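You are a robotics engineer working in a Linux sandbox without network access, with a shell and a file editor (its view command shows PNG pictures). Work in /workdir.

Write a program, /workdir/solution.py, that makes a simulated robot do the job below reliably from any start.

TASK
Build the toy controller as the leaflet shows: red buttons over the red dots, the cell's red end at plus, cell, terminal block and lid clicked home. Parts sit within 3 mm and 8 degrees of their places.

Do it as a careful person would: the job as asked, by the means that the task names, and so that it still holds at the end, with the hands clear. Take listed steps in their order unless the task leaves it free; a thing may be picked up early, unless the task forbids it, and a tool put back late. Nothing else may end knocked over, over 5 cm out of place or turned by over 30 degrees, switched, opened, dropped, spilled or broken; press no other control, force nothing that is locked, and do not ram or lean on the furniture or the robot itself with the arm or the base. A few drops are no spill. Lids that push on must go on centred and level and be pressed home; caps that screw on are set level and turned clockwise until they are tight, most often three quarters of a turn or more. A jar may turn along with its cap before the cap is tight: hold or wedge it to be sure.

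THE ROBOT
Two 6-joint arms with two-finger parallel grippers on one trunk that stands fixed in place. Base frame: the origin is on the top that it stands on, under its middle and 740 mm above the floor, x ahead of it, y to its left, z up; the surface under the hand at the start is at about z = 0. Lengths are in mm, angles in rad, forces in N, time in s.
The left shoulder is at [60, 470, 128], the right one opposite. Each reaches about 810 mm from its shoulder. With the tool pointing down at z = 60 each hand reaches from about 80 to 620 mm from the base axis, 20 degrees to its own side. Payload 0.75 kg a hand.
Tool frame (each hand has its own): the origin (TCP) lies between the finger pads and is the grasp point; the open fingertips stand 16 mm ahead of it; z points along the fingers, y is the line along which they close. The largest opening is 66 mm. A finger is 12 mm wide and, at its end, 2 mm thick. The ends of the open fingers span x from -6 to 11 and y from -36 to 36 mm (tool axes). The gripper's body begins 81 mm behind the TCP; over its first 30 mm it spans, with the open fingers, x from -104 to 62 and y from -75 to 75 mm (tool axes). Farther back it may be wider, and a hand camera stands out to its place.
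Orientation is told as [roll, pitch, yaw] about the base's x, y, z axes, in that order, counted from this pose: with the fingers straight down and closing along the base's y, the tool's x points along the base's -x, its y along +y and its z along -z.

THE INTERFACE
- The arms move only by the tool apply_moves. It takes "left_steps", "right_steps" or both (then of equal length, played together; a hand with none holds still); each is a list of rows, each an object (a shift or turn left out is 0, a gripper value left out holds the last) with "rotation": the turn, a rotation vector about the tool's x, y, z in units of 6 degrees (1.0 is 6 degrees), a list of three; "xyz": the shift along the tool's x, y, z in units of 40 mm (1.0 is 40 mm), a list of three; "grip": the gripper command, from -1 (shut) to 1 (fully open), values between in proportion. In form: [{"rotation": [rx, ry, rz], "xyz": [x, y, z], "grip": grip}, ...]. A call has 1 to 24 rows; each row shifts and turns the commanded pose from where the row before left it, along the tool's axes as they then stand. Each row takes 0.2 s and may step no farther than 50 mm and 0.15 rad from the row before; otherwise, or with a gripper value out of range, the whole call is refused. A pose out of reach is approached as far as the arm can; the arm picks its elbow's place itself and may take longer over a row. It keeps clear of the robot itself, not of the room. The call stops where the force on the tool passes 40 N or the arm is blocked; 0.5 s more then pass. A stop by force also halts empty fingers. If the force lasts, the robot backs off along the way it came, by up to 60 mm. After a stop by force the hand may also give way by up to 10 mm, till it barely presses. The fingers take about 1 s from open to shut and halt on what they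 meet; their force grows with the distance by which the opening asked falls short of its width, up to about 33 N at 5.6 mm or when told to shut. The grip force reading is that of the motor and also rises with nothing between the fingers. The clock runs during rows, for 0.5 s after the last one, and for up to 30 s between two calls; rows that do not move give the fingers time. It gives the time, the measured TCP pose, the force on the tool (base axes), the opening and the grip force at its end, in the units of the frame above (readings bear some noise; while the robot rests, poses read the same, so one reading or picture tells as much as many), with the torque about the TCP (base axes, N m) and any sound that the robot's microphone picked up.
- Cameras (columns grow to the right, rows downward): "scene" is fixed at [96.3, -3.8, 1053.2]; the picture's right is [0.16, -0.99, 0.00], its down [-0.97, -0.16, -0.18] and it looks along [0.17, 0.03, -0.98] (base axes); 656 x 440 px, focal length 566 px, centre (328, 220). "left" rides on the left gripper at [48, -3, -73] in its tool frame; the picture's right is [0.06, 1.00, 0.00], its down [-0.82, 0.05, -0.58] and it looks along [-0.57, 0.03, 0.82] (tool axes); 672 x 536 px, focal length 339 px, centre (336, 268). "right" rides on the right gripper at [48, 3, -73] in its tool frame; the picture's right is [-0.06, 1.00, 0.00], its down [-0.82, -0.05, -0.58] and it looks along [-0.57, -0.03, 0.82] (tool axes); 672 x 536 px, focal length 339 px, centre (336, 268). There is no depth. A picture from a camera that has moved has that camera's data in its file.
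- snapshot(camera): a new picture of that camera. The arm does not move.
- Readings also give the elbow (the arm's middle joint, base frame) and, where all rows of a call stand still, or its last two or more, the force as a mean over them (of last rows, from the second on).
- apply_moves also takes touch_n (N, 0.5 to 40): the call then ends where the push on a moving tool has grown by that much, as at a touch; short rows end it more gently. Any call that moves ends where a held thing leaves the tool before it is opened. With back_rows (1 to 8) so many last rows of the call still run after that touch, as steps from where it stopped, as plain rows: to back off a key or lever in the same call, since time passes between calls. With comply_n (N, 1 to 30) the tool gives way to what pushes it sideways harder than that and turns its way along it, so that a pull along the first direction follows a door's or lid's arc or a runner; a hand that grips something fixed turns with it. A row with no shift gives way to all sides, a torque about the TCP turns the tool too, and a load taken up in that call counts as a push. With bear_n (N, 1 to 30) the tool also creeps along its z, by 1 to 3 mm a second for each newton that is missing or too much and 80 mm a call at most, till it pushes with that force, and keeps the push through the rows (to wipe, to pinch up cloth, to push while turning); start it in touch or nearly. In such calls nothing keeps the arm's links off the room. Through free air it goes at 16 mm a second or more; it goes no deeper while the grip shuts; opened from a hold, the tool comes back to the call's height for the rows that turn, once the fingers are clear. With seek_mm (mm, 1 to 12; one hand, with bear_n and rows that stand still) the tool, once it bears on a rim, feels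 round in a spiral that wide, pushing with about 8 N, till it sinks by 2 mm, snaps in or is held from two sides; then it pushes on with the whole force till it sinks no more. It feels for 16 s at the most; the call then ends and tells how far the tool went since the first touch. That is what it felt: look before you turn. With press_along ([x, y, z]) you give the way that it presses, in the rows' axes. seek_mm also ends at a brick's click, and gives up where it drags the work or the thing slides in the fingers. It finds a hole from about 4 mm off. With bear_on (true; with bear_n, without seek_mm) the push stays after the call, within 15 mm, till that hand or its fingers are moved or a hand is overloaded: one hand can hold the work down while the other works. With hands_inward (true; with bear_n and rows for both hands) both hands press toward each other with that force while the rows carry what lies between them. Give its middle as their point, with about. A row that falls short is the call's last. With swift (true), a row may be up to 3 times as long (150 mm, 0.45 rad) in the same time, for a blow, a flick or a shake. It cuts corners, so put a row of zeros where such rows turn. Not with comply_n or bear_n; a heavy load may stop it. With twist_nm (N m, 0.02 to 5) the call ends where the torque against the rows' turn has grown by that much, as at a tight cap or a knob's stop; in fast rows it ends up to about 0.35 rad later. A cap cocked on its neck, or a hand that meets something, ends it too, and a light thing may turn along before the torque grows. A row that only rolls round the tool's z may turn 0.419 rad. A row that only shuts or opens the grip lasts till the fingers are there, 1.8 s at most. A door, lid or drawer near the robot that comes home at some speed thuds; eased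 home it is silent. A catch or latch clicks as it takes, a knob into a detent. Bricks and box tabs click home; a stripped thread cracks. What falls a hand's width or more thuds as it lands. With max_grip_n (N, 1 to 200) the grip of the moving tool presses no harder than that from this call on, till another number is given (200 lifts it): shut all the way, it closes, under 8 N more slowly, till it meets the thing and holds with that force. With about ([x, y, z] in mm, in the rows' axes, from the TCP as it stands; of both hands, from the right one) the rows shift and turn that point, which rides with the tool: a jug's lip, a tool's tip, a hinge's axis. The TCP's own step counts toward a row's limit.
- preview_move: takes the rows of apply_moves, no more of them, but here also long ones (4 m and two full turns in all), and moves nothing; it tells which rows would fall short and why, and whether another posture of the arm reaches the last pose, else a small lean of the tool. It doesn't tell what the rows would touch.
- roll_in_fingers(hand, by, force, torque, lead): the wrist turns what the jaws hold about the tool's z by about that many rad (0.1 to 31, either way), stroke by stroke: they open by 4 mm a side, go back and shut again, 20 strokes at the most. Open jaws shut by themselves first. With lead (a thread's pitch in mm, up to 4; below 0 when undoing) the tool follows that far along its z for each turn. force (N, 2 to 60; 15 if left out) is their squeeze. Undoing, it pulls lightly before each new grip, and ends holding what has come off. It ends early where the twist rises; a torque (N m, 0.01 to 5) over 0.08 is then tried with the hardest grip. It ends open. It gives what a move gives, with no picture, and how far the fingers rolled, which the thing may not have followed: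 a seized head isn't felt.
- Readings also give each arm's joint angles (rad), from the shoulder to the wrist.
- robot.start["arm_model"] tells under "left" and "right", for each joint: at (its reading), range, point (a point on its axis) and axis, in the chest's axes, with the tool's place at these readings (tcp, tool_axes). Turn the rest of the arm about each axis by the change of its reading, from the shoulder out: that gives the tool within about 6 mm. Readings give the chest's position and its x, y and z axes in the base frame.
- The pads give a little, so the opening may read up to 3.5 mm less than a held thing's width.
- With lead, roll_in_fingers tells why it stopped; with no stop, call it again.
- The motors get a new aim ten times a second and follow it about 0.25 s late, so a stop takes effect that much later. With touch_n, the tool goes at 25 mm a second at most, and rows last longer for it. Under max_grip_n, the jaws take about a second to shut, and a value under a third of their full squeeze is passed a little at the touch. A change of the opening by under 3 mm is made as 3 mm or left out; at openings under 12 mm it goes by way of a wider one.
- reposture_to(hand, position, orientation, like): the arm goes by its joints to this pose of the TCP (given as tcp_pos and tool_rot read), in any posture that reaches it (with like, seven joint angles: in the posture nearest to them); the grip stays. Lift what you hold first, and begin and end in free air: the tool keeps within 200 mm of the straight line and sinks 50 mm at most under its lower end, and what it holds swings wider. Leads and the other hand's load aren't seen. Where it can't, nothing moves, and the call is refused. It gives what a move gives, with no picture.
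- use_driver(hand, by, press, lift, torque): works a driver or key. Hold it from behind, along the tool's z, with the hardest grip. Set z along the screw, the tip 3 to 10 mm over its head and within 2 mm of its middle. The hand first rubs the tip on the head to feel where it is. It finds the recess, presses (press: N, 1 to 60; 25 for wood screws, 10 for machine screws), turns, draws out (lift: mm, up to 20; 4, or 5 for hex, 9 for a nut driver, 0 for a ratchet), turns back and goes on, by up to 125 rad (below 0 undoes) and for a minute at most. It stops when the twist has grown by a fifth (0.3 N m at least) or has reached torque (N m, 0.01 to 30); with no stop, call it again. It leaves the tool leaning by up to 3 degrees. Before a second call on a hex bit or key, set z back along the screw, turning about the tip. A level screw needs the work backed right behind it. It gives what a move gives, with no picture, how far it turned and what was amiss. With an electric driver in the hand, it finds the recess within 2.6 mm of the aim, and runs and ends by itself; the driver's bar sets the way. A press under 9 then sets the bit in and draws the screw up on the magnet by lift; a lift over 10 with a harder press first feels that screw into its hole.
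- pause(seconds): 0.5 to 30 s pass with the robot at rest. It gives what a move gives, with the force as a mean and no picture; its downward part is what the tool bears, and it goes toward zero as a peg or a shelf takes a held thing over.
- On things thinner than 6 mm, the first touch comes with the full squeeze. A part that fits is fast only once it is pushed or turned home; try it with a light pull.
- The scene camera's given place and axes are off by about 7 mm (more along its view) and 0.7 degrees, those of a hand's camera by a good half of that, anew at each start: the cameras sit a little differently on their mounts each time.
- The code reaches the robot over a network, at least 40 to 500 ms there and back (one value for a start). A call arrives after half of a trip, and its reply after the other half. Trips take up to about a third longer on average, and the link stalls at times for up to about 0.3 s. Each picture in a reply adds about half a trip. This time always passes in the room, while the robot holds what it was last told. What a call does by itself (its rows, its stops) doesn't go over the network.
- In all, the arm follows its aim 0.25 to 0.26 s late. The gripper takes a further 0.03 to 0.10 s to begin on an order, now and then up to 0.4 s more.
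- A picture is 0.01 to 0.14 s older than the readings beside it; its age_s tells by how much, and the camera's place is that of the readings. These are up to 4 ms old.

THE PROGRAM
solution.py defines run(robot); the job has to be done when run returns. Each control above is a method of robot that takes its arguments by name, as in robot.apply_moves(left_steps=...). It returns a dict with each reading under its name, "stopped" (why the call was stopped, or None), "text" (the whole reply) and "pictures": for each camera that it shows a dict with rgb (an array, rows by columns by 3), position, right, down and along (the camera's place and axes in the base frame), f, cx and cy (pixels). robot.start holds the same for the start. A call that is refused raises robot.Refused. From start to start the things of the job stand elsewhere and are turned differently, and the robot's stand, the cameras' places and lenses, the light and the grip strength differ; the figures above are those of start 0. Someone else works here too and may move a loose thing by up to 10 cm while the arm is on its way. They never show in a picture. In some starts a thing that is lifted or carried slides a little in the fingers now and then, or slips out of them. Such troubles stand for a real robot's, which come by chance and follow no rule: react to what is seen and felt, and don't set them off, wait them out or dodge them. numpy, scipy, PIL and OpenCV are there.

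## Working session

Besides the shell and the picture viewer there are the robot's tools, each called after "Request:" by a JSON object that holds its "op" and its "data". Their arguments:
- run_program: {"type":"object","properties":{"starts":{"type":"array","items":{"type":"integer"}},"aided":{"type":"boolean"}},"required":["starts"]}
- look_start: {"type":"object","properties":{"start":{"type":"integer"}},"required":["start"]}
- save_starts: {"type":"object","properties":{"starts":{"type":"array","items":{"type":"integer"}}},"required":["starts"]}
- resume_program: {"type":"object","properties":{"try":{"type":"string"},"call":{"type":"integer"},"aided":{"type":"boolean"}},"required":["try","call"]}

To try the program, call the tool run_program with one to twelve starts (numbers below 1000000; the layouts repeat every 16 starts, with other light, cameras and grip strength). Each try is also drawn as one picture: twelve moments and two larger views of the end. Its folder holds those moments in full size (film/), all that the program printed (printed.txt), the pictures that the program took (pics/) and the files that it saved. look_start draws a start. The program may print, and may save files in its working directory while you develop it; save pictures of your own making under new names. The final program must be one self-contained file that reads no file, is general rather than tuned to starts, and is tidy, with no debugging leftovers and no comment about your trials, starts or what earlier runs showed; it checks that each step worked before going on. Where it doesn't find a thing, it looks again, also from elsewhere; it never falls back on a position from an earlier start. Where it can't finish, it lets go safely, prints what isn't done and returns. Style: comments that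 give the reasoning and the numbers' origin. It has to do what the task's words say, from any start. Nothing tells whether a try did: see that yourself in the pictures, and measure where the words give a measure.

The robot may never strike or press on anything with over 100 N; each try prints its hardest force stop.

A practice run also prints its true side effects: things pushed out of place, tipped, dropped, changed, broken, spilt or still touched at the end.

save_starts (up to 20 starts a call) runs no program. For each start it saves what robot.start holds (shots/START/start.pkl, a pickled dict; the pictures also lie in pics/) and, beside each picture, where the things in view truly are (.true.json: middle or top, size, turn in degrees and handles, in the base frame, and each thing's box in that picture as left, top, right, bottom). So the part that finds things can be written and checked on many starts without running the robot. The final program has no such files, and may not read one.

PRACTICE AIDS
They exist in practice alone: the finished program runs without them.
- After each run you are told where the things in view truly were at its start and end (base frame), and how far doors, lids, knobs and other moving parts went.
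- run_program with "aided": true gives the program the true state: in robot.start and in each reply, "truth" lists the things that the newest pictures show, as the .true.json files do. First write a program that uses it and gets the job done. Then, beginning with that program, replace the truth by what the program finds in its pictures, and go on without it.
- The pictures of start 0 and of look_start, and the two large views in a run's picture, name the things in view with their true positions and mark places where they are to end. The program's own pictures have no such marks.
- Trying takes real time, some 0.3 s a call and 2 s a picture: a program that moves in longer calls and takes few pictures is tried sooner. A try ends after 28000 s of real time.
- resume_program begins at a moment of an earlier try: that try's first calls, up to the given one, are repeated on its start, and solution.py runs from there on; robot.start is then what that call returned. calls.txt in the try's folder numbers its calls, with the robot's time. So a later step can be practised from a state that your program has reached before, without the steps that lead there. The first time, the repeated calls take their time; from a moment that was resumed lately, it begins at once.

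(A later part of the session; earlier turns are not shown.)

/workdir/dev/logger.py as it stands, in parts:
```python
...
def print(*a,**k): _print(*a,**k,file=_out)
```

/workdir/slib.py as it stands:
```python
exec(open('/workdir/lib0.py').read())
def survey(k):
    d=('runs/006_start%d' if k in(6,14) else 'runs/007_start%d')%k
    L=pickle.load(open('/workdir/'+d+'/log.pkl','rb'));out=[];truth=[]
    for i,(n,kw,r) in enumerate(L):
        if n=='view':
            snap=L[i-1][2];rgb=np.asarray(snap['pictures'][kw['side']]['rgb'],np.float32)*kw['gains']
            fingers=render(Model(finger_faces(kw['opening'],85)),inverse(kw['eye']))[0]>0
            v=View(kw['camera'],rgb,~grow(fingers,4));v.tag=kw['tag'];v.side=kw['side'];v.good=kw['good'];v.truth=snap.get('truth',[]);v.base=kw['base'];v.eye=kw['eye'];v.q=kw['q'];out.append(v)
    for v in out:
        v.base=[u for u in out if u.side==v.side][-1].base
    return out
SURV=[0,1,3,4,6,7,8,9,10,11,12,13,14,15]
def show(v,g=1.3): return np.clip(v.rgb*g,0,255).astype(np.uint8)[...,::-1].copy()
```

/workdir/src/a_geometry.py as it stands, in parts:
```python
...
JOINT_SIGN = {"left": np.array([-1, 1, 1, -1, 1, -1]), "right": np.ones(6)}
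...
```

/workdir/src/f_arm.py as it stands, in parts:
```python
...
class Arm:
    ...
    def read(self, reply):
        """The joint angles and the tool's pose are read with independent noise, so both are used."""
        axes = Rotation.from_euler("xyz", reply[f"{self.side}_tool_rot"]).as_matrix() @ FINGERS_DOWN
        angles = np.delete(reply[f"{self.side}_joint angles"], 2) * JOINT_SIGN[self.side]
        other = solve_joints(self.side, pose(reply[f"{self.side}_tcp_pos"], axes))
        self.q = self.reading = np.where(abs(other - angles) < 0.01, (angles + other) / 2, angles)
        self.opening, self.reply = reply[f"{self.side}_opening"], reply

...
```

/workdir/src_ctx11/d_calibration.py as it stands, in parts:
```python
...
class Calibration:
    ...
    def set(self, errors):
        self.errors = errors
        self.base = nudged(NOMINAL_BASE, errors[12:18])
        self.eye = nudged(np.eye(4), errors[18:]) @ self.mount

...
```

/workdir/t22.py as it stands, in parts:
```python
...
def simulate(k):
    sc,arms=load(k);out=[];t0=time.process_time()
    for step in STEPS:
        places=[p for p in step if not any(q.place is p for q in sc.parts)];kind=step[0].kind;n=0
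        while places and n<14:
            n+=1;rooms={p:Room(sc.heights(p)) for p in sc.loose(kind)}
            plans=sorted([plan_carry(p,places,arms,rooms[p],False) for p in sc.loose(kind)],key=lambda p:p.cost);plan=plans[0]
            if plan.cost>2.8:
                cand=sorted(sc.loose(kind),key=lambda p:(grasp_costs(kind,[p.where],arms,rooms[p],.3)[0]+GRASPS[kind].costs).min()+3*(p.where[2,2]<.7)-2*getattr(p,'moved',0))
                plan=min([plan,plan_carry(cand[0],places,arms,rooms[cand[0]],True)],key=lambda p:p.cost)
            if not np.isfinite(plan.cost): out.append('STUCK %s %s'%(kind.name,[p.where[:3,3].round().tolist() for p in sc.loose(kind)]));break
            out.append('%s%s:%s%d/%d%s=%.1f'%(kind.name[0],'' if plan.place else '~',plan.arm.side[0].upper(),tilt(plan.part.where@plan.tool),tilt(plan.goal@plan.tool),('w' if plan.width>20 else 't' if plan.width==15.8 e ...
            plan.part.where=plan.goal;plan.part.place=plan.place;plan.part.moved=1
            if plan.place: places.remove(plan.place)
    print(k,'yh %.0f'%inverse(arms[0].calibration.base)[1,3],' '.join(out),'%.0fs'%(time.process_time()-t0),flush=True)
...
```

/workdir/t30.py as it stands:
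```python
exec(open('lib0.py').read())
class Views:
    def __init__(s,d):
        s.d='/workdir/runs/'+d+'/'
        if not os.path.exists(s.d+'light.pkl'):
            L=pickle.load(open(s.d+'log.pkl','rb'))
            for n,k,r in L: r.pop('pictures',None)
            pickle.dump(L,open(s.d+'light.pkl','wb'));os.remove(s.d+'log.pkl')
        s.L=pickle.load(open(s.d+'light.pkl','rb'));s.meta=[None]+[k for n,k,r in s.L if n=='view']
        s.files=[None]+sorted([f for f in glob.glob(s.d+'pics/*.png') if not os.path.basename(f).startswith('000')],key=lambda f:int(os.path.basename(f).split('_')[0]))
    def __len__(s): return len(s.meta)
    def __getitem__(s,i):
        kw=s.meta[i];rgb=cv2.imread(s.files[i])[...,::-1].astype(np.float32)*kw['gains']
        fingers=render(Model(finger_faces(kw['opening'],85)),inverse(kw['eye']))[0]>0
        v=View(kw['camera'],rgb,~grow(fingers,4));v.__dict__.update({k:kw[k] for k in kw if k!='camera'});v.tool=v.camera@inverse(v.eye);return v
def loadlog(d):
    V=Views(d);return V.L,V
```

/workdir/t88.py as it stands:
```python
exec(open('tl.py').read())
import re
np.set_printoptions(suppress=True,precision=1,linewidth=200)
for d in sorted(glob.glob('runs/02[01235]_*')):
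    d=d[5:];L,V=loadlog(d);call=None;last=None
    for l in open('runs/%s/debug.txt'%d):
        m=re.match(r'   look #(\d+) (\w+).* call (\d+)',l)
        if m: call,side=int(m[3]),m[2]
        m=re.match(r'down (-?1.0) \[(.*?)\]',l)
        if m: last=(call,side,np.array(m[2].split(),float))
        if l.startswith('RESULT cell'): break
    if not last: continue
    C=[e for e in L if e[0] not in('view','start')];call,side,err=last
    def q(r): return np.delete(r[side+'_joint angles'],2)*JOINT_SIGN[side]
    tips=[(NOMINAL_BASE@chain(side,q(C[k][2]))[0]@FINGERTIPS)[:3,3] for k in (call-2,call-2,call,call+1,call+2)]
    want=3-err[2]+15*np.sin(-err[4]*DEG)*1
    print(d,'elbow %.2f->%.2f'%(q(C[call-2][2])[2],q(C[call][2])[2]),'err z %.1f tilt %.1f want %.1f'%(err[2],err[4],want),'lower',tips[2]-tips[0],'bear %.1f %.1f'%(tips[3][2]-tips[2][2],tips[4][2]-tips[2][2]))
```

```bash
cd /workdir; export OMP_NUM_THREADS=1 OPENBLAS_NUM_THREADS=1; sed -i 's/while places and n<14:/while places and n<14 and sc.loose(kind):/' t22.py; (timeout 550 python3 t22.py 1 3 8 10 > /tmp/a.txt 2>&1 &) ; timeout 550 python3 t22.py 12 0 4 14 15 > /tmp/b.txt 2>&1; sleep 10; cat /tmp/a.txt /tmp/b.txt
```

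```text
1 yh -88 c:L10/10=3.5 t~:L10/10w=7.8 t~:R50/40w=5.2 t:R0/0=0.8 s:L0/0=0.9 s:L0/0=1.0 s:L10/10=1.3 s:L0/0=1.3 s:R10/10=1.3 s:L20/20=2.6 s~:L20/20w=8.2 s~:L40/50w=4.9 s:R0/0=0.8 l:R10/10w=0.9 k:R0/0w=0.5 k:R0/0=0.5 k:R0/0=0.6 k:R0/0=0.7 k:R0/0=0.5 k:R0/0w=0.5 k:R0/0=0.5 k:R0/0=0.7 21s
3 yh -79 c:L0/0=4.1 t~:L0/0=6.6 t~:L40/50w=4.3 t:R0/0=0.9 s:L0/0=0.8 s:L0/0=0.9 s:L0/0=1.2 s:L10/10=1.3 s:L20/20=2.5 s~:L10/10=2.9 s:R0/0=0.8 s~:L20/20w=3.3 s:R0/0=0.8 s~:L10/10=3.5 s:R0/0=0.8 l:R10/10w=0.9 k:R0/0w=0.5 k:R0/0=0.5 k:R0/0=0.6 k:R0/0=0.7 k:R0/0=0.4 k:R0/0=0.4 k:R0/0w=0.5 k:R0/0w=0.5 26s
8 yh -79 c:L10/10=3.5 t~:L40/50w=4.4 t:R0/0=0.9 s:L0/0=0.9 s:L0/0=1.0 s:L0/0=1.2 s:L10/10=1.3 s:R20/20=2.2 s:L20/20=2.4 s~:L20/20=3.2 s:R0/0=0.9 s~:L40/50w=5.5 s:R0/0=0.9 l:R0/0w=0.8 k:R0/0w=0.5 k:R0/0=0.5 k:R0/0=0.6 k:R0/0=0.6 k:R0/0=0.4 k:R0/0w=0.4 k:R0/0=0.5 k:R0/0w=0.6 19s
10 yh -87 c:L10/10=4.9 t~:L40/50w=4.4 t:R0/0=0.9 s:L0/0=0.9 s:L0/0=1.0 s:R10/10=1.3 s:L10/10=1.4 s:L20/20=2.7 s~:L10/10=3.1 s:R0/0=0.8 s~:L10/10w=3.2 s:R0/0=0.8 s~:L20/20w=3.3 s:R0/0=0.8 l:R10/10w=0.9 k:R0/0w=0.5 k:R0/0=0.5 k:R0/0=0.6 k:R0/0=0.7 k:R0/0=0.4 k:R0/0=0.4 k:R0/0=0.5 k:R0/0w=0.6 19s
12 yh -84 c:L10/10=3.4 t~:L50/40w=6.7 t:L20/20=1.9 s:L0/0=0.8 s:L0/0=0.9 s:L0/0=1.2 s:L10/10=1.3 s:L20/20=2.5 s~:L10/10=3.0 s:R0/0=0.9 s~:L10/10w=3.2 s:R0/0=0.9 s~:L13/20=3.4 s:R0/0=0.9 l:R0/0w=0.8 k:R0/0w=0.5 k:R0/0=0.5 k:R0/0=0.6 k:R0/0=0.6 k:R0/0=0.5 k:R0/0w=0.5 k:R53/10=1.3 k~:R0/0=10.3 k~:R40/50w=8.0 k:R50/40w=3.3 27s
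0 yh 22 c:L0/0=2.0 t~:L40/50w=4.5 t:L0/0=0.8 s:L0/0=0.7 s:L0/0=0.7 s:L0/0=0.7 s:L0/0=0.8 s:L0/0=1.0 s:L0/0=1.2 s:L10/10=1.5 s~:L40/50w=5.1 s:L10/10=1.5 l:L10/10w=0.9 k:R10/10w=0.9 k:R20/20=1.1 k:R20/20=1.2 k:R20/20w=1.5 k:R0/0=0.4 k:R0/0w=0.5 k:R0/0=0.5 k:R0/0w=0.6 14s
4 yh 14 c:L0/0=2.0 t~:L0/0=6.5 t~:L40/50w=4.2 t:L0/0=0.9 s:L0/0=0.7 s:L0/0=0.7 s:L0/0=0.7 s:L0/0=0.8 s:L0/0=1.3 s:L0/0=1.6 s~:L0/0t=7.5 s~:L40/50w=5.1 s:L10/10=1.6 s~:L10/10w=8.0 s~:L40/50w=5.2 s:L10/10=1.7 l:R20/20w=1.5 k:R10/10w=0.9 k:R20/20=1.1 k:R20/20=1.2 k:R20/20w=1.6 k:R0/0=0.4 k:R0/0=0.6 k:R0/0=0.8 k:R0/0=1.0 30s
14 yh -35 c:L0/0=2.6 t~:L0/0=6.7 t~:L40/50w=4.6 t:L10/10=1.2 s:L0/0=0.7 s:L0/0=0.7 s:L0/0=0.8 s:L0/0=0.9 s:L10/10=1.8 s:L7/20=2.6 s~:L30/30=7.6 s~:L40/50=4.0 s:R0/0=1.0 l:R10/10w=1.1 k:R0/0w=0.6 k:R10/10=0.7 k:R10/10=0.8 k:R10/10w=1.0 k:R0/0=0.4 k:R0/0=0.7 k~:R40/50w=8.1 k:R50/40w=3.4 k~:R40/40!=12.4 k:R50/40w=3.4 28s
15 yh -35 c:L0/0=2.6 t~:L0/0=6.8 t~:L40/50w=4.6 t:L10/10=1.2 s:L0/0=0.7 s:L0/0=0.7 s:L0/0=0.9 s:L0/0=0.9 s:L10/10=1.7 s~:L10/10=3.1 s:R0/0=0.9 s~:L10/10w=3.3 s:R0/0=0.8 s~:R30/30w=3.3 s:R0/0=0.7 l:R10/10w=1.1 k:R0/0w=0.6 k:R10/10=0.7 k:R10/10=0.8 k:R10/10w=1.0 k:R0/0=0.4 k:R0/0=0.5 k:R0/0=0.6 k:R0/0=0.7 26s
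```

Request:
{"op": "run_program", "data": {"starts": [6410,19,40,28,33,26,16,39], "aided": true}}

```text
start 6410: the program ran to its end; ended at 339 s after 147 calls; force stops 0; side effects: none; picture: runs/030_start6410/film.png
truly, at the start (base frame, mm): large micro switch middle [174.0, 271.0, 9.0], turned -141.0 degrees; large micro switch middle [179.0, 157.0, 9.0], turned -23.0 degrees; large micro switch middle [188.0, 58.0, 9.0], turned -96.0 degrees; large micro switch middle [149.0, 208.0, 9.0], turned 62.0 degrees; large micro switch middle [302.0, 77.0, 20.0], turned -93.0 degrees; large micro switch middle [261.0, 155.0, 20.0], turned 14.0 degrees; large micro switch middle [355.0, 176.0, 20.0], turned 3.0 degrees; large micro switch middle [450.0, 77.0, 20.0], turned -53.0 degrees; wooden key pad middle [272.0, -373.0, 21.0], turned 172.0 degrees; wooden key pad middle [347.0, -267.0, 21.0], turned 144.0 degrees; wooden key pad middle [357.0, -353.0, 21.0], turned -174.0 degrees; wooden key pad middle [424.0, -299.0, 21.0], turned 58.0 degrees; wooden key pad middle [456.0, -362.0, 21.0], turned -44.0 degrees; wooden key pad middle [368.0, -305.0, 21.0], turned 5.0 degrees; wooden key pad middle [305.0, -408.0, 21.0], turned -130.0 degrees; wooden key pad middle [409.0, -404.0, 21.0], turned -125.0 degrees
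truly, at the end (base frame, mm): large micro switch middle [174.0, 271.0, 9.0], turned -141.0 degrees; large micro switch middle [179.0, 157.0, 9.0], turned -23.0 degrees; large micro switch middle [188.0, 58.0, 9.0], turned -96.0 degrees; large micro switch middle [149.0, 208.0, 9.0], turned 62.0 degrees; large micro switch middle [302.0, 77.0, 20.0], turned -93.0 degrees; large micro switch middle [261.0, 155.0, 20.0], turned 14.0 degrees; large micro switch middle [355.0, 176.0, 20.0], turned 3.0 degrees; large micro switch middle [443.0, 74.0, 20.0], turned -52.0 degrees; wooden key pad middle [272.0, -373.0, 21.0], turned 172.0 degrees; wooden key pad middle [357.0, -353.0, 21.0], turned -174.0 degrees; wooden key pad middle [424.0, -299.0, 21.0], turned 58.0 degrees; wooden key pad middle [456.0, -362.0, 21.0], turned -44.0 degrees; wooden key pad middle [368.0, -305.0, 21.0], turned 5.0 degrees; wooden key pad middle [305.0, -408.0, 21.0], turned -130.0 degrees; wooden key pad middle [409.0, -404.0, 21.0], turned -126.0 degrees; rechargeable cell middle [258.0, -85.0, 21.0], turned -90.0 degrees
wall 497 cpu 109 troubles 2 rss 458

start 19: the program ran to its end; ended at 174 s after 88 calls; force stops 0; side effects: none; picture: runs/030_start19/film.png
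truly, at the start (base frame, mm): large micro switch middle [189.0, 220.0, 9.0], turned -65.0 degrees; large micro switch middle [220.0, 168.0, 20.0], turned 97.0 degrees; large micro switch middle [151.0, 83.0, 9.0], turned 163.0 degrees; large micro switch middle [220.0, 275.0, 9.0], turned -60.0 degrees; large micro switch middle [325.0, 113.0, 20.0], turned -105.0 degrees; large micro switch middle [390.0, 152.0, 20.0], turned -53.0 degrees; large micro switch middle [487.0, 46.0, 20.0], turned -118.0 degrees; large micro switch middle [486.0, 209.0, 20.0], turned 75.0 degrees; wooden key pad middle [268.0, -250.0, 21.0], turned -90.0 degrees; wooden key pad middle [472.0, -247.0, 21.0], turned 28.0 degrees; wooden key pad middle [465.0, -333.0, 21.0], turned 21.0 degrees; wooden key pad middle [434.0, -395.0, 21.0], turned -114.0 degrees; wooden key pad middle [316.0, -305.0, 21.0], turned -144.0 degrees; wooden key pad middle [455.0, -288.0, 21.0], turned 124.0 degrees; wooden key pad middle [376.0, -332.0, 21.0], turned -116.0 degrees; wooden key pad middle [349.0, -409.0, 21.0], turned 127.0 degrees
truly, at the end (base frame, mm): large micro switch middle [189.0, 220.0, 9.0], turned -65.0 degrees; large micro switch middle [220.0, 168.0, 20.0], turned 97.0 degrees; large micro switch middle [151.0, 83.0, 9.0], turned 163.0 degrees; large micro switch middle [220.0, 275.0, 9.0], turned -60.0 degrees; large micro switch middle [325.0, 113.0, 20.0], turned -105.0 degrees; large micro switch middle [390.0, 152.0, 20.0], turned -53.0 degrees; large micro switch middle [487.0, 46.0, 20.0], turned -118.0 degrees; large micro switch middle [486.0, 209.0, 20.0], turned 75.0 degrees; wooden key pad middle [268.0, -250.0, 21.0], turned -90.0 degrees; wooden key pad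 middle [472.0, -247.0, 21.0], turned 28.0 degrees; wooden key pad middle [465.0, -333.0, 21.0], turned 21.0 degrees; wooden key pad middle [434.0, -395.0, 21.0], turned -114.0 degrees; wooden key pad middle [316.0, -305.0, 21.0], turned -144.0 degrees; wooden key pad middle [455.0, -288.0, 21.0], turned 124.0 degrees; wooden key pad middle [376.0, -332.0, 21.0], turned -116.0 degrees; wooden key pad middle [349.0, -409.0, 21.0], turned 127.0 degrees
wall 236 cpu 38 troubles 0 rss 415

start 40: the program ran to its end; ended at 161 s after 85 calls; force stops 0; side effects: none; picture: runs/030_start40/film.png
truly, at the start (base frame, mm): large micro switch middle [302.0, 275.0, 5.0], turned 23.0 degrees; large micro switch middle [204.0, 158.0, 20.0], turned 161.0 degrees; large micro switch middle [164.0, 127.0, 9.0], turned -62.0 degrees; large micro switch middle [292.0, 294.0, 9.0], turned -60.0 degrees; large micro switch middle [431.0, 29.0, 20.0], turned -41.0 degrees; large micro switch middle [445.0, 86.0, 20.0], turned -86.0 degrees; large micro switch middle [409.0, 95.0, 20.0], turned 82.0 degrees; large micro switch middle [481.0, 170.0, 20.0], turned 140.0 degrees; wooden key pad middle [426.0, -347.0, 21.0], turned -155.0 degrees; wooden key pad middle [342.0, -420.0, 21.0], turned 39.0 degrees; wooden key pad middle [380.0, -330.0, 21.0], turned -60.0 degrees; wooden key pad middle [435.0, -270.0, 21.0], turned -166.0 degrees; wooden key pad middle [383.0, -268.0, 21.0], turned -122.0 degrees; wooden key pad middle [401.0, -424.0, 21.0], turned 40.0 degrees; wooden key pad middle [290.0, -414.0, 21.0], turned -52.0 degrees; wooden key pad middle [479.0, -280.0, 21.0], turned -143.0 degrees
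truly, at the end (base frame, mm): large micro switch middle [302.0, 275.0, 5.0], turned 23.0 degrees; large micro switch middle [204.0, 158.0, 20.0], turned 161.0 degrees; large micro switch middle [164.0, 127.0, 9.0], turned -62.0 degrees; large micro switch middle [292.0, 294.0, 9.0], turned -60.0 degrees; large micro switch middle [431.0, 29.0, 20.0], turned -41.0 degrees; large micro switch middle [445.0, 86.0, 20.0], turned -86.0 degrees; large micro switch middle [409.0, 95.0, 20.0], turned 82.0 degrees; large micro switch middle [481.0, 170.0, 20.0], turned 140.0 degrees; wooden key pad middle [426.0, -347.0, 21.0], turned -155.0 degrees; wooden key pad middle [342.0, -420.0, 21.0], turned 39.0 degrees; wooden key pad middle [380.0, -330.0, 21.0], turned -60.0 degrees; wooden key pad middle [435.0, -270.0, 21.0], turned -166.0 degrees; wooden key pad middle [383.0, -268.0, 21.0], turned -122.0 degrees; wooden key pad middle [401.0, -424.0, 21.0], turned 40.0 degrees; wooden key pad middle [290.0, -414.0, 21.0], turned -52.0 degrees; wooden key pad middle [479.0, -280.0, 21.0], turned -143.0 degrees
wall 234 cpu 43 troubles 0 rss 403

start 28: the program ran to its end; ended at 199 s after 90 calls; force stops 0; side effects: none; picture: runs/030_start28/film.png
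truly, at the start (base frame, mm): large micro switch middle [247.0, 239.0, 20.0], turned 58.0 degrees; large micro switch middle [192.0, 122.0, 15.0], turned 171.0 degrees; large micro switch middle [160.0, 176.0, 9.0], turned -23.0 degrees; large micro switch middle [239.0, 188.0, 20.0], turned 46.0 degrees; large micro switch middle [308.0, 137.0, 20.0], turned 86.0 degrees; large micro switch middle [410.0, 207.0, 20.0], turned -27.0 degrees; large micro switch middle [437.0, 70.0, 20.0], turned -134.0 degrees; large micro switch middle [499.0, 153.0, 20.0], turned 85.0 degrees; wooden key pad middle [294.0, -374.0, 21.0], turned 15.0 degrees; wooden key pad middle [313.0, -293.0, 21.0], turned 93.0 degrees; wooden key pad middle [455.0, -287.0, 21.0], turned -45.0 degrees; wooden key pad middle [393.0, -261.0, 21.0], turned -146.0 degrees; wooden key pad middle [262.0, -320.0, 21.0], turned 7.0 degrees; wooden key pad middle [391.0, -335.0, 21.0], turned 42.0 degrees; wooden key pad middle [383.0, -470.0, 10.0], turned 26.0 degrees; wooden key pad middle [288.0, -251.0, 20.0], turned 5.0 degrees
truly, at the end (base frame, mm): large micro switch middle [247.0, 239.0, 20.0], turned 58.0 degrees; large micro switch middle [192.0, 122.0, 15.0], turned 171.0 degrees; large micro switch middle [160.0, 176.0, 9.0], turned -23.0 degrees; large micro switch middle [239.0, 188.0, 20.0], turned 46.0 degrees; large micro switch middle [308.0, 137.0, 20.0], turned 86.0 degrees; large micro switch middle [410.0, 207.0, 20.0], turned -27.0 degrees; large micro switch middle [437.0, 70.0, 20.0], turned -134.0 degrees; large micro switch middle [499.0, 153.0, 20.0], turned 85.0 degrees; wooden key pad middle [294.0, -374.0, 21.0], turned 15.0 degrees; wooden key pad middle [313.0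, -293.0, 21.0], turned 93.0 degrees; wooden key pad middle [455.0, -287.0, 21.0], turned -45.0 degrees; wooden key pad middle [393.0, -261.0, 21.0], turned -146.0 degrees; wooden key pad middle [262.0, -320.0, 21.0], turned 7.0 degrees; wooden key pad middle [391.0, -335.0, 21.0], turned 42.0 degrees; wooden key pad middle [383.0, -470.0, 10.0], turned 26.0 degrees; wooden key pad middle [288.0, -251.0, 20.0], turned 5.0 degrees
wall 273 cpu 41 troubles 0 rss 408

start 33: the program ran to its end; ended at 191 s after 84 calls; force stops 0; side effects: none; picture: runs/030_start33/film.png
truly, at the start (base frame, mm): large micro switch middle [279.0, 199.0, 20.0], turned 132.0 degrees; large micro switch middle [164.0, 162.0, 9.0], turned -41.0 degrees; large micro switch middle [208.0, 67.0, 20.0], turned 77.0 degrees; large micro switch middle [308.0, 270.0, 9.0], turned -88.0 degrees; large micro switch middle [320.0, 97.0, 20.0], turned 136.0 degrees; large micro switch middle [522.0, 62.0, 5.0], turned -98.0 degrees; large micro switch middle [428.0, 213.0, 20.0], turned 137.0 degrees; large micro switch middle [321.0, 48.0, 20.0], turned -101.0 degrees; wooden key pad middle [345.0, -312.0, 21.0], turned -43.0 degrees; wooden key pad middle [417.0, -245.0, 21.0], turned -179.0 degrees; wooden key pad middle [427.0, -378.0, 21.0], turned 169.0 degrees; wooden key pad middle [450.0, -336.0, 21.0], turned -174.0 degrees; wooden key pad middle [297.0, -238.0, 21.0], turned 24.0 degrees; wooden key pad middle [303.0, -412.0, 21.0], turned 83.0 degrees; wooden key pad middle [256.0, -335.0, 21.0], turned 122.0 degrees; wooden key pad middle [318.0, -350.0, 21.0], turned -46.0 degrees
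truly, at the end (base frame, mm): large micro switch middle [279.0, 199.0, 20.0], turned 132.0 degrees; large micro switch middle [164.0, 162.0, 9.0], turned -41.0 degrees; large micro switch middle [208.0, 67.0, 20.0], turned 77.0 degrees; large micro switch middle [308.0, 270.0, 9.0], turned -88.0 degrees; large micro switch middle [320.0, 97.0, 20.0], turned 136.0 degrees; large micro switch middle [522.0, 62.0, 5.0], turned -98.0 degrees; large micro switch middle [428.0, 213.0, 20.0], turned 137.0 degrees; large micro switch middle [321.0, 48.0, 20.0], turned -101.0 degrees; wooden key pad middle [345.0, -312.0, 21.0], turned -43.0 degrees; wooden key pad middle [417.0, -245.0, 21.0], turned -179.0 degrees; wooden key pad middle [427.0, -378.0, 21.0], turned 169.0 degrees; wooden key pad middle [450.0, -336.0, 21.0], turned -174.0 degrees; wooden key pad middle [297.0, -238.0, 21.0], turned 24.0 degrees; wooden key pad middle [303.0, -412.0, 21.0], turned 83.0 degrees; wooden key pad middle [256.0, -335.0, 21.0], turned 122.0 degrees; wooden key pad middle [318.0, -350.0, 21.0], turned -46.0 degrees
wall 250 cpu 41 troubles 0 rss 419

start 26: the program ran to its end; ended at 174 s after 90 calls; force stops 0; side effects: none; picture: runs/030_start26/film.png
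truly, at the start (base frame, mm): large micro switch middle [174.0, 271.0, 9.0], turned -141.0 degrees; large micro switch middle [179.0, 157.0, 9.0], turned -23.0 degrees; large micro switch middle [188.0, 58.0, 9.0], turned -96.0 degrees; large micro switch middle [149.0, 208.0, 9.0], turned 62.0 degrees; large micro switch middle [302.0, 77.0, 20.0], turned -93.0 degrees; large micro switch middle [261.0, 155.0, 20.0], turned 14.0 degrees; large micro switch middle [355.0, 176.0, 20.0], turned 3.0 degrees; large micro switch middle [450.0, 77.0, 20.0], turned -53.0 degrees; wooden key pad middle [272.0, -373.0, 21.0], turned 172.0 degrees; wooden key pad middle [347.0, -267.0, 21.0], turned 144.0 degrees; wooden key pad middle [357.0, -353.0, 21.0], turned -174.0 degrees; wooden key pad middle [424.0, -299.0, 21.0], turned 58.0 degrees; wooden key pad middle [456.0, -362.0, 21.0], turned -44.0 degrees; wooden key pad middle [368.0, -305.0, 21.0], turned 5.0 degrees; wooden key pad middle [305.0, -408.0, 21.0], turned -130.0 degrees; wooden key pad middle [409.0, -404.0, 21.0], turned -125.0 degrees
truly, at the end (base frame, mm): large micro switch middle [174.0, 271.0, 9.0], turned -141.0 degrees; large micro switch middle [179.0, 157.0, 9.0], turned -23.0 degrees; large micro switch middle [188.0, 58.0, 9.0], turned -96.0 degrees; large micro switch middle [149.0, 208.0, 9.0], turned 62.0 degrees; large micro switch middle [302.0, 77.0, 20.0], turned -93.0 degrees; large micro switch middle [261.0, 155.0, 20.0], turned 14.0 degrees; large micro switch middle [355.0, 176.0, 20.0], turned 3.0 degrees; large micro switch middle [450.0, 77.0, 20.0], turned -53.0 degrees; wooden key pad middle [272.0, -373.0, 21.0], turned 172.0 degrees; wooden key pad middle [347.0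, -267.0, 21.0], turned 144.0 degrees; wooden key pad middle [357.0, -353.0, 21.0], turned -174.0 degrees; wooden key pad middle [424.0, -299.0, 21.0], turned 58.0 degrees; wooden key pad middle [456.0, -362.0, 21.0], turned -44.0 degrees; wooden key pad middle [368.0, -305.0, 21.0], turned 5.0 degrees; wooden key pad middle [305.0, -408.0, 21.0], turned -130.0 degrees; wooden key pad middle [409.0, -404.0, 21.0], turned -125.0 degrees
wall 265 cpu 36 troubles 0 rss 397

start 16: the program ran to its end; ended at 171 s after 90 calls; force stops 0; side effects: none; picture: runs/030_start16/film.png
truly, at the start (base frame, mm): large micro switch middle [303.0, 322.0, 20.0], turned 154.0 degrees; large micro switch middle [169.0, 199.0, 9.0], turned -59.0 degrees; large micro switch middle [208.0, 250.0, 20.0], turned -80.0 degrees; large micro switch middle [313.0, 376.0, 5.0], turned 166.0 degrees; large micro switch middle [355.0, 312.0, 20.0], turned 177.0 degrees; large micro switch middle [336.0, 147.0, 20.0], turned 100.0 degrees; large micro switch middle [463.0, 216.0, 20.0], turned -5.0 degrees; large micro switch middle [374.0, 269.0, 20.0], turned -96.0 degrees; wooden key pad middle [268.0, -150.0, 21.0], turned -90.0 degrees; wooden key pad middle [290.0, -192.0, 21.0], turned -69.0 degrees; wooden key pad middle [453.0, -174.0, 21.0], turned 14.0 degrees; wooden key pad middle [301.0, -320.0, 21.0], turned -118.0 degrees; wooden key pad middle [431.0, -204.0, 21.0], turned -166.0 degrees; wooden key pad middle [399.0, -307.0, 21.0], turned 167.0 degrees; wooden key pad middle [362.0, -153.0, 21.0], turned -145.0 degrees; wooden key pad middle [375.0, -242.0, 21.0], turned 147.0 degrees
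truly, at the end (base frame, mm): large micro switch middle [303.0, 322.0, 20.0], turned 154.0 degrees; large micro switch middle [169.0, 199.0, 9.0], turned -59.0 degrees; large micro switch middle [208.0, 250.0, 20.0], turned -80.0 degrees; large micro switch middle [313.0, 376.0, 5.0], turned 166.0 degrees; large micro switch middle [355.0, 312.0, 20.0], turned 177.0 degrees; large micro switch middle [336.0, 147.0, 20.0], turned 100.0 degrees; large micro switch middle [463.0, 216.0, 20.0], turned -5.0 degrees; large micro switch middle [374.0, 269.0, 20.0], turned -96.0 degrees; wooden key pad middle [268.0, -150.0, 21.0], turned -90.0 degrees; wooden key pad middle [290.0, -192.0, 21.0], turned -69.0 degrees; wooden key pad middle [453.0, -174.0, 21.0], turned 14.0 degrees; wooden key pad middle [301.0, -320.0, 21.0], turned -118.0 degrees; wooden key pad middle [431.0, -204.0, 21.0], turned -166.0 degrees; wooden key pad middle [399.0, -307.0, 21.0], turned 167.0 degrees; wooden key pad middle [362.0, -153.0, 21.0], turned -145.0 degrees; wooden key pad middle [375.0, -242.0, 21.0], turned 147.0 degrees
wall 250 cpu 41 troubles 0 rss 439

start 39: the program ran to its end; ended at 167 s after 96 calls; force stops 0; side effects: none; picture: runs/030_start39/film.png
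truly, at the start (base frame, mm): large micro switch middle [218.0, 286.0, 20.0], turned -109.0 degrees; large micro switch middle [160.0, 158.0, 9.0], turned -162.0 degrees; large micro switch middle [234.0, 234.0, 20.0], turned -129.0 degrees; large micro switch middle [235.0, 342.0, 9.0], turned -141.0 degrees; large micro switch middle [497.0, 258.0, 20.0], turned 152.0 degrees; large micro switch middle [326.0, 179.0, 20.0], turned 138.0 degrees; large micro switch middle [410.0, 167.0, 20.0], turned -179.0 degrees; large micro switch middle [387.0, 215.0, 20.0], turned 66.0 degrees; wooden key pad middle [409.0, -205.0, 21.0], turned 94.0 degrees; wooden key pad middle [459.0, -241.0, 21.0], turned -39.0 degrees; wooden key pad middle [289.0, -239.0, 21.0], turned -135.0 degrees; wooden key pad middle [247.0, -396.0, 7.0], turned -152.0 degrees; wooden key pad middle [317.0, -343.0, 21.0], turned -125.0 degrees; wooden key pad middle [492.0, -193.0, 21.0], turned -132.0 degrees; wooden key pad middle [379.0, -256.0, 21.0], turned 1.0 degrees; wooden key pad middle [431.0, -324.0, 21.0], turned 168.0 degrees
truly, at the end (base frame, mm): large micro switch middle [218.0, 286.0, 20.0], turned -109.0 degrees; large micro switch middle [160.0, 158.0, 9.0], turned -162.0 degrees; large micro switch middle [234.0, 234.0, 20.0], turned -129.0 degrees; large micro switch middle [235.0, 342.0, 9.0], turned -141.0 degrees; large micro switch middle [497.0, 258.0, 20.0], turned 152.0 degrees; large micro switch middle [326.0, 179.0, 20.0], turned 138.0 degrees; large micro switch middle [410.0, 167.0, 20.0], turned -179.0 degrees; large micro switch middle [387.0, 215.0, 20.0], turned 66.0 degrees; wooden key pad middle [409.0, -205.0, 21.0], turned 94.0 degrees; wooden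 key pad middle [459.0, -241.0, 21.0], turned -39.0 degrees; wooden key pad middle [289.0, -239.0, 21.0], turned -135.0 degrees; wooden key pad middle [247.0, -396.0, 7.0], turned -152.0 degrees; wooden key pad middle [317.0, -343.0, 21.0], turned -125.0 degrees; wooden key pad middle [492.0, -193.0, 21.0], turned -132.0 degrees; wooden key pad middle [379.0, -256.0, 21.0], turned 1.0 degrees; wooden key pad middle [431.0, -324.0, 21.0], turned 168.0 degrees
wall 237 cpu 41 troubles 0 rss 385
```

```bash
cd /workdir; for s in 6410 19 40 28 33 26 16 39; do echo "== $s"; grep -E "^(PLAN|TROUBLE|down|press|push|RESULT|held.*True|take|at grasp|   TEXT)" runs/030_start$s/debug.txt | sed -E 's/ +/ /g; s/\[ /[/g; s/ \]/]/g' | cut -c1-150; done; sed -i 's/runs\/02\[01235\]_\*/runs\/030_*/' t88.py; python3 t88.py
```

```text
== 6410
PLAN cell [-276.67 242.95 7.] [0. 0. 1.] 0.97 left cell 4.88 None 81.5 14 9.95
take cell [-0.52 0.94 0.75]
at grasp [0.41 0. 0.1 0. 0.17 0.] 0.33 0.96 1.19
 TEXT stopped in row 12 (left hand): the held thing left the tool; the commanded pose is now the measured one
TROUBLE the cell has left the fingers
PLAN cell [-168.6 183.03 18.] [-0. -0. 1.] 0.89 left cell 5.58 [-0.37 -0.43 -0.82] 112.5 14 9.95
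PLAN cell [-171.56 179.79 18.] [-0. -0. 1.] 0.8 left cell 3.96 [0.53 0.22 -0.82] 123.5 14 9.95
PLAN cell [-168.46 181.72 27.03] [-0.39 -0.05 0.92] 0.93 left cell 5.28 None 141.0 14 29.85
PLAN cell [-168.79 181.59 27.44] [-0.42 -0.05 0.91] 0.96 left cell 5.96 None 149.2 14 9.95
take cell [0.13 -0.03 0.43]
at grasp [-0.77 0. -2.49 0. 0.12 -0.] 1.07 0.92 2.25
TROUBLE something is in the way of the cell
PLAN cell [-209. 19.68 17.98] [0. -0. 1.] 0.98 left cell 4.5 None 232.7 14 9.95
PLAN cell [-202.73 73.91 18.] [-0. -0. 1.] 0.93 left cell 3.55 [-0.24 0.52 -0.82] 243.7 14 9.95
PLAN cell [-202.75 73.92 18.03] [-0. -0. 1.] 0.96 left cell 3.55 None 251.9 14 9.95
take cell [-0.03 -1.01 -0.55]
at grasp [0. 0. -1.79 -0. 0.24 -0.] 0.18 0.95 1.85
down -1.0 [-0.23 -0.32 5.6 0.01 -3.81 0.04] [-14.98 -23.86 22.35]
RESULT cell [0.12 -0.05 3.96 0.01 -3.63 0.27] 0.96 False
press 3.64 [5.29 -24.21 32.27]
 TEXT heard: snap
push 10 [5.68 -25.44 27.8] 1
RESULT cell [-0.04 -0.21 0.47 -0. -0.3 -0.13] 0.96 True
== 19
PLAN cell [-208.82 203.57 18.] [-0. 0. 1.] 0.92 left cell 4.13 None 82.5 14 0.0
take cell [0.15 -0.41 -0.03]
at grasp [-0.28 0. -1.92 0. -0.1 0.] -0.2 0.97 0.99
down -1.0 [-0.24 0.39 4.86 -0.01 -3.72 0.1] [-15. -23.39 21.46]
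RESULT cell [0.01 -0.17 2.54 0. -1.67 0.03] 0.96 False
press 1.68 [0.11 -24.41 30.54]
 TEXT heard: snap
push 10 [-0.05 -24.76 27.77] 1
RESULT cell [-0.08 -0.09 0.61 -0. -0.13 -0.08] 0.94 True
== 40
PLAN cell [-195.44 197.46 18.] [0. 0. 1.] 0.93 left cell 3.5 None 79.1 14 9.95
take cell [-0.28 -0.13 0.29]
at grasp [-1.42 0. -1.56 -0. -0.3 -0.] 0.13 0.91 1.98
down -1.0 [-0.35 0.18 5.6 -0.01 -3.67 0.46] [-15.45 -23.03 22.41]
RESULT cell [-0.02 0.31 3.77 0.01 -2.62 0.16] 0.95 False
press 2.63 [2.3 -22.92 31.86]
 TEXT heard: snap
push 10 [2.45 -23.08 28.1] 1
RESULT cell [-0.05 0.11 0.22 0. 0.2 -0.28] 0.92 True
== 28
PLAN cell [-232.24 77.21 18.] [0. -0. 1.] 0.93 left cell 3.44 None 94.8 14 9.95
take cell [0.57 -0.09 -0.59]
at grasp [-0.19 0. -1.37 0. -0.02 -0.] 0.1 0.9 1.87
down -1.0 [-0.11 -0.17 5.53 0.02 -3.61 -0.3] [-15.46 -23.51 22.75]
RESULT cell [0.38 0.35 2.33 0.01 -3.5 0.04] 0.88 False
press 3.51 [4.49 -23.84 30.61]
 TEXT heard: snap
push 10 [4.65 -24.98 27.46] 1
RESULT cell [-0.05 -0. 0.46 -0. -0.82 -0.09] 0.94 True
== 33
PLAN cell [-234.75 52.55 18.] [-0. 0. 1.] 0.96 left cell 3.53 None 98.8 14 9.95
take cell [-0.01 0.48 -0.49]
at grasp [0.1 -0. -1.39 -0. -0.01 -0.] 0.2 0.95 2.12
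down -1.0 [-0.29 0.02 4.76 0.01 -3.4 -0.2] [-15.34 -23.63 22.09]
RESULT cell [-0.02 0.07 3.54 0.01 -2.79 0.13] 0.95 False
press 2.8 [2.82 -23.24 31.66]
 TEXT heard: snap
push 10 [3.1 -22.43 27.76] 1
RESULT cell [-0.07 0.09 0.68 -0. -0.78 0.07] 0.96 True
== 26
PLAN cell [-276.67 243.15 7.] [-0. 0. 1.] 0.94 left cell 4.91 [-0.37 -0.43 -0.82] 75.5 14 9.95
PLAN cell [-276.67 242.89 7.04] [-0. 0. 1.] 0.95 left cell 4.85 None 80.6 14 9.95
take cell [0.38 0.82 0.79]
at grasp [0.69 0. -1.18 -0. 0.36 -0.] 0.14 0.97 1.17
down -1.0 [-0.46 -0.34 4.46 0.01 -3.3 0.12] [-14.96 -24.23 22.05]
RESULT cell [0.2 0.04 2.3 0.02 -2.89 0.54] 0.91 False
press 2.91 [2.2 -24.14 30.43]
 TEXT heard: snap
push 10 [3.07 -24.06 27.8] 1
RESULT cell [-0.01 -0.06 0.46 0. -1.06 0.24] 0.96 True
== 16
PLAN cell [-196.84 65.01 18.] [-0. -0. 1.] 0.95 left cell 2.03 None 76.1 14 0.0
take cell [-1.16 -0.46 0.4]
at grasp [-0.03 0. -0.24 0. -0.22 0.] 0.22 0.98 1.82
down -1.0 [-0.1 -0.35 6.03 0. -3.68 0.35] [-15.82 -23.86 24.38]
RESULT cell [0.16 -0.01 1.22 0. -2.14 -0.01] 0.93 False
press 2.15 [0.01 -23.23 29.24]
 TEXT heard: snap
push 10 [-1.36 -23.63 28.51] 1
RESULT cell [-0.23 -0.07 0.67 0. 1.82 0.09] 0.91 True
== 39
PLAN cell [-213.27 177.17 20.65] [-0. 0. 1.] 0.96 left cell 2.26 None 76.2 14 0.0
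take cell [-0.61 0.08 0.37]
at grasp [0.39 0. 0. 0. 0.21 -0.] 0.42 0.98 1.01
held [0.13 0.14 0.97 0. 3.77 0.] 0.28 True
down -1.0 [-0.28 -0.34 4.29 0.01 -3.58 0.16] [-15.43 -23.83 22.85]
RESULT cell [0.09 -0.35 1.81 0.01 -3.32 -0.2] 0.94 False
press 3.34 [4.04 -24.29 30.05]
 TEXT heard: snap
push 10 [5.42 -23.72 27.62] 1
RESULT cell [-0. 0.07 0.75 0. -0.9 0.07] 0.95 True
030_start16 elbow 1.48->1.42 err z 6.0 tilt -3.7 want -2.1 lower [ 0.5  0.2 -0.2] bear -3.5 -3.5
030_start19 elbow 0.94->0.82 err z 4.9 tilt -3.7 want -0.9 lower [ 0.3  0.5 -0.2] bear -1.1 -1.4
030_start26 elbow 1.11->1.02 err z 4.5 tilt -3.3 want -0.6 lower [-0.1  0.4  1.8] bear -2.2 -1.6
030_start28 elbow 1.14->1.06 err z 5.5 tilt -3.6 want -1.6 lower [ 0.8  0.2 -0.3] bear -0.9 -0.3
030_start33 elbow 1.11->1.01 err z 4.8 tilt -3.4 want -0.9 lower [0.9 0.5 0.7] bear -0.8 -0.9
030_start39 elbow 1.29->1.21 err z 4.3 tilt -3.6 want -0.4 lower [ 1.3 -0.3  1. ] bear -2.0 -2.0
030_start40 elbow 1.16->1.06 err z 5.6 tilt -3.7 want -1.6 lower [ 0.2 -0.7 -1.4] bear -0.3 -0.9
030_start6410 elbow 1.12->1.03 err z 5.6 tilt -3.8 want -1.6 lower [0.2 1.2 0.4] bear -0.5 -0.5
```

```bash
cd /workdir; grep -v "^   look" runs/030_start6410/debug.txt | sed -n 8,50p | sed -E 's/ +/ /g; s/\[ /[/g; s/ \]/]/g' | cut -c1-170; grep -n "look #" runs/030_start6410/debug.txt | sed -n 22,40p | cut -c1-100
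```

```text
 TEXT stopped in row 12 (left hand): the held thing left the tool; the commanded pose is now the measured one
Trying again, since the cell has left the fingers.
TROUBLE the cell has left the fingers
PLAN cell [-168.6 183.03 18.] [-0. -0. 1.] 0.89 left cell 5.58 [-0.37 -0.43 -0.82] 112.5 14 9.95
PLAN cell [-171.56 179.79 18.] [-0. -0. 1.] 0.8 left cell 3.96 [0.53 0.22 -0.82] 123.5 14 9.95
PLAN cell [-168.46 181.72 27.03] [-0.39 -0.05 0.92] 0.93 left cell 5.28 None 141.0 14 29.85
PLAN cell [-168.79 181.59 27.44] [-0.42 -0.05 0.91] 0.96 left cell 5.96 None 149.2 14 9.95
over 0 [0.11 0.37 0.42]
take cell [0.13 -0.03 0.43]
opening 12.7 14 25.7
at grasp [-0.77 0. -2.49 0. 0.12 -0.] 1.07 0.92 2.25
held [0.02 0.09 0.48 0. -0.37 -0.] 0.06 False
fixture [-0.23 0.45] 0.39
held [0.05 0.1 0.32 -0. -0.74 0.] 0.06 False
fixture [-0.27 0.5] 0.35
align 0 [0.5 -1.78 0.81 -0.02 -0.37 -0.33] 1.92
held [0.05 0.16 0.34 0. -0.74 -0.] 0.07 False
fixture [-0.27 0.48] 0.31
align 1 [0.02 0.61 -0.99 0.01 -0.18 0.1] 0.65
held [0.04 0.19 0.43 0. -0.54 -0.] 0.06 False
fixture [-0.26 0.45] 0.29
align 2 [0.37 1.4 3.94 0. -0.38 0.05] 1.42
held [0.05 0.1 0.39 -0. -0.78 -0.] 0.08 False
fixture [-0.27 0.52] 0.27
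align 3 [-0.31 -1.05 -0.43 0.01 0.27 0.13] 1.11
held [0.05 0.13 0.41 0. -0.72 -0.] 0.07 False
fixture [-0.27 0.49] 0.26
align 4 [0.17 -1.53 1.3 -0.01 0.15 -0.18] 1.6
held [0.03 0.15 0.51 0. -0.49 -0.] 0.07 False
fixture [-0.26 0.47] 0.24
align 5 [0.61 1.47 5.23 -0. -0.3 -0.06] 1.5
Trying again, since something is in the way of the cell.
TROUBLE something is in the way of the cell
held [-0.14 0.01 1.23 0. 2.52 -0.] 0.01 False
put down [1.07 0.04 1.2]
PLAN cell [-209. 19.68 17.98] [0. -0. 1.] 0.98 left cell 4.5 None 232.7 14 9.95
PLAN cell [-202.73 73.91 18.] [-0. -0. 1.] 0.93 left cell 3.55 [-0.24 0.52 -0.82] 243.7 14 9.95
PLAN cell [-202.75 73.92 18.03] [-0. -0. 1.] 0.96 left cell 3.55 None 251.9 14 9.95
over 0 [1.14 0.68 -0.17]
over 1 [0.34 -0.73 -0.14]
take cell [-0.03 -1.01 -0.55]
opening 12.7 14 25.8
at grasp [0. 0. -1.79 -0. 0.24 -0.] 0.18 0.95 1.85
22:   look #22 left grid [0.37 0.69 0.09] call 47 cpu 26
25:   look #23 left grid [ 0.1  -0.16 -0.12] call 49 cpu 31
30:   look #24 left grid [0.1  0.02 0.24] call 54 cpu 34
35:   look #25 left grid [-0.34  0.05  0.19] call 60 cpu 35
37:   look #26 left grid [-0.81  0.13 -0.31] call 62 cpu 43
39:   look #27 left grid [0.15 0.36 0.39] call 64 cpu 57
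41:   look #28 left grid [-0.58  0.32 -0.1 ] call 66 cpu 62
43:   look #29 left grid [-0.99 -0.17 -0.52] call 69 cpu 72
47:   look #30 left grid [-0.09 -0.11 -0.46] call 73 cpu 82
49:   look #31 left grid [0.25 0.9  0.31] call 77 cpu 83
52:   look #32 left grid [-0.44  0.03  0.11] call 79 cpu 83
56:   look #33 left grid [-0.22 -0.18  0.06] call 81 cpu 84
60:   look #34 left grid [-0.03 -0.13  0.35] call 83 cpu 84
64:   look #35 left grid [-0.29  0.13  0.23] call 85 cpu 84
68:   look #36 left grid [-0.32  0.15  0.03] call 87 cpu 85
72:   look #37 left grid [-0.31  0.14  0.17] call 89 cpu 85
78:   look #38 left grid [-0.24 -0.07  0.05] call 92 cpu 86
81:   look #39 left grid [-0.14  0.08  0.18] call 97 cpu 86
82:   look #40 left grid [ 0.74 -0.16  0.2 ] call 99 cpu 88
```

View /workdir/runs/030_start6410/film.png

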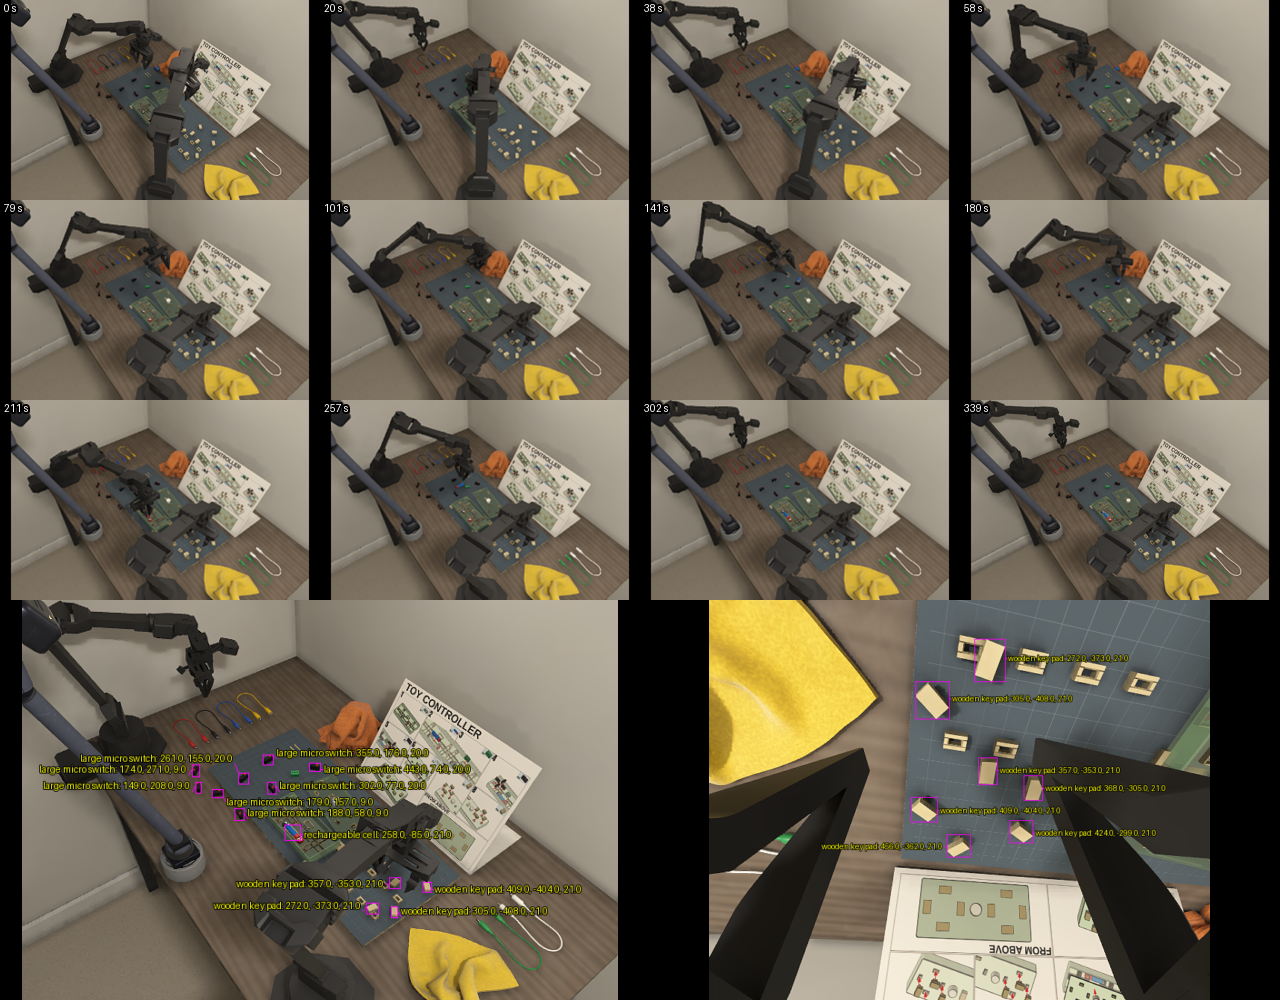

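```bash
cd /workdir; export OMP_NUM_THREADS=1; cat > t89.py <<'EOF'
exec(open('tl.py').read())
np.set_printoptions(suppress=True,precision=1,linewidth=200)
d,side,a,b=sys.argv[1],sys.argv[2],int(sys.argv[3]),int(sys.argv[4])
L,V=loadlog(d);C=[e for e in L if e[0] not in('view','start')]
def q(r): return np.delete(r[side+'_joint angles'],2)*JOINT_SIGN[side]
for k in range(a,b):
    n,kw,r=C[k]
    if n=='apply_moves': print(k,len(kw[side+'_steps']),q(r)*1000,r[side+'_ft_force'])
EOF
python3 t89.py 030_start6410 left 74 90
```

```text
74 24 [-993.  853.  731. -120. 1484. -969.] [2.8, -6.5, -1.2]
75 16 [-1210.   885.   712.   -51.  1395. -2751.] [0.1, 2.9, 1.1]
77 9 [-1220.   963.   614.   -23.  1480. -2761.] [4.9, -13.0, 0.2]
79 11 [-1216.   970.   606.   -21.  1484. -2765.] [6.1, -14.3, -0.1]
81 11 [-1216.   967.   597.   -17.  1492. -2766.] [3.4, -10.3, 1.3]
83 11 [-1220.   977.   592.   -17.  1499. -2770.] [2.0, -3.8, -0.9]
85 11 [-1220.   977.   585.   -21.  1504. -2765.] [2.2, -5.3, 0.4]
87 11 [-1216.   974.   579.   -19.  1504. -2763.] [3.8, -8.7, 1.1]
89 4 [-1216.   955.   490.   -21.  1592. -2763.] [0.4, -0.3, -3.9]
```

```bash
cd /workdir; export OMP_NUM_THREADS=1; cat > t90.py <<'EOF'
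exec(open('tl.py').read())
import re
np.set_printoptions(suppress=True,precision=2,linewidth=200)
R=[]
for d in sorted(glob.glob('runs/02[0123]_*')+glob.glob('runs/030_*')):
    d=d[5:];L,V=loadlog(d);C=[e for e in L if e[0] not in('view','start')];kind=None
    for l in open('runs/%s/debug.txt'%d):
        m=re.match(r'   look #(\d+) (\w+).* call (\d+)',l)
        if m: call,side=int(m[3]),m[2]
        if l.startswith('PLAN'): kind=l.split()[1]
        m=re.match(r'align (\d) \[(.*?)\] (\S+)',l)
        if m and call-2<len(C):
            q=np.delete(C[call-2][2][side+'_joint angles'],2)*JOINT_SIGN[side]
            R.append((kind,q[2],int(m[1]),float(m[3]),float(m[2].split()[2])))
for kind in set(r[0] for r in R):
    e=np.array([r[1] for r in R if r[0]==kind and r[2]==0]);print(kind,len(e),np.sort(e)[:8])
A=np.array([r[1:] for r in R])
for lo,hi in((0,.65),(.65,.8),(.8,.95),(.95,1.1),(1.1,1.4),(1.4,3)):
    m=(A[:,0]>lo)&(A[:,0]<=hi)
    if m.any(): print(lo,hi,'n',(m&(A[:,1]==0)).sum(),'tries per',m.sum()/max(1,(m&(A[:,1]==0)).sum()),'later gap',np.median(A[m&(A[:,1]>0),2]),'z sd',A[m,3].std())
EOF
python3 t90.py
```

```text
terminal 31 [1.04 1.05 1.07 1.09 1.1  1.1  1.1  1.12]
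switch 247 [0.7  0.72 0.83 0.85 0.88 0.88 0.9  0.9 ]
lid 27 [1.29 1.44 1.45 1.45 1.46 1.47 1.48 1.48]
cell 45 [0.61 0.62 0.77 0.84 0.91 0.91 0.92 0.92]
key 229 [0.92 0.92 0.92 0.92 0.92 0.93 0.93 0.93]
0 0.65 n 2 tries per 4.0 later gap 1.2650000000000001 z sd 2.207446205460056
0.65 0.8 n 3 tries per 3.6666666666666665 later gap 0.7949999999999999 z sd 1.5572379659655835
0.8 0.95 n 63 tries per 3.126984126984127 later gap 0.78 z sd 1.6800795498038164
0.95 1.1 n 100 tries per 2.77 later gap 0.75 z sd 1.4895747432897355
1.1 1.4 n 167 tries per 2.8622754491017965 later gap 0.81 z sd 1.6954281864329352
1.4 3 n 244 tries per 2.9549180327868854 later gap 0.73 z sd 1.2645573512116846
```

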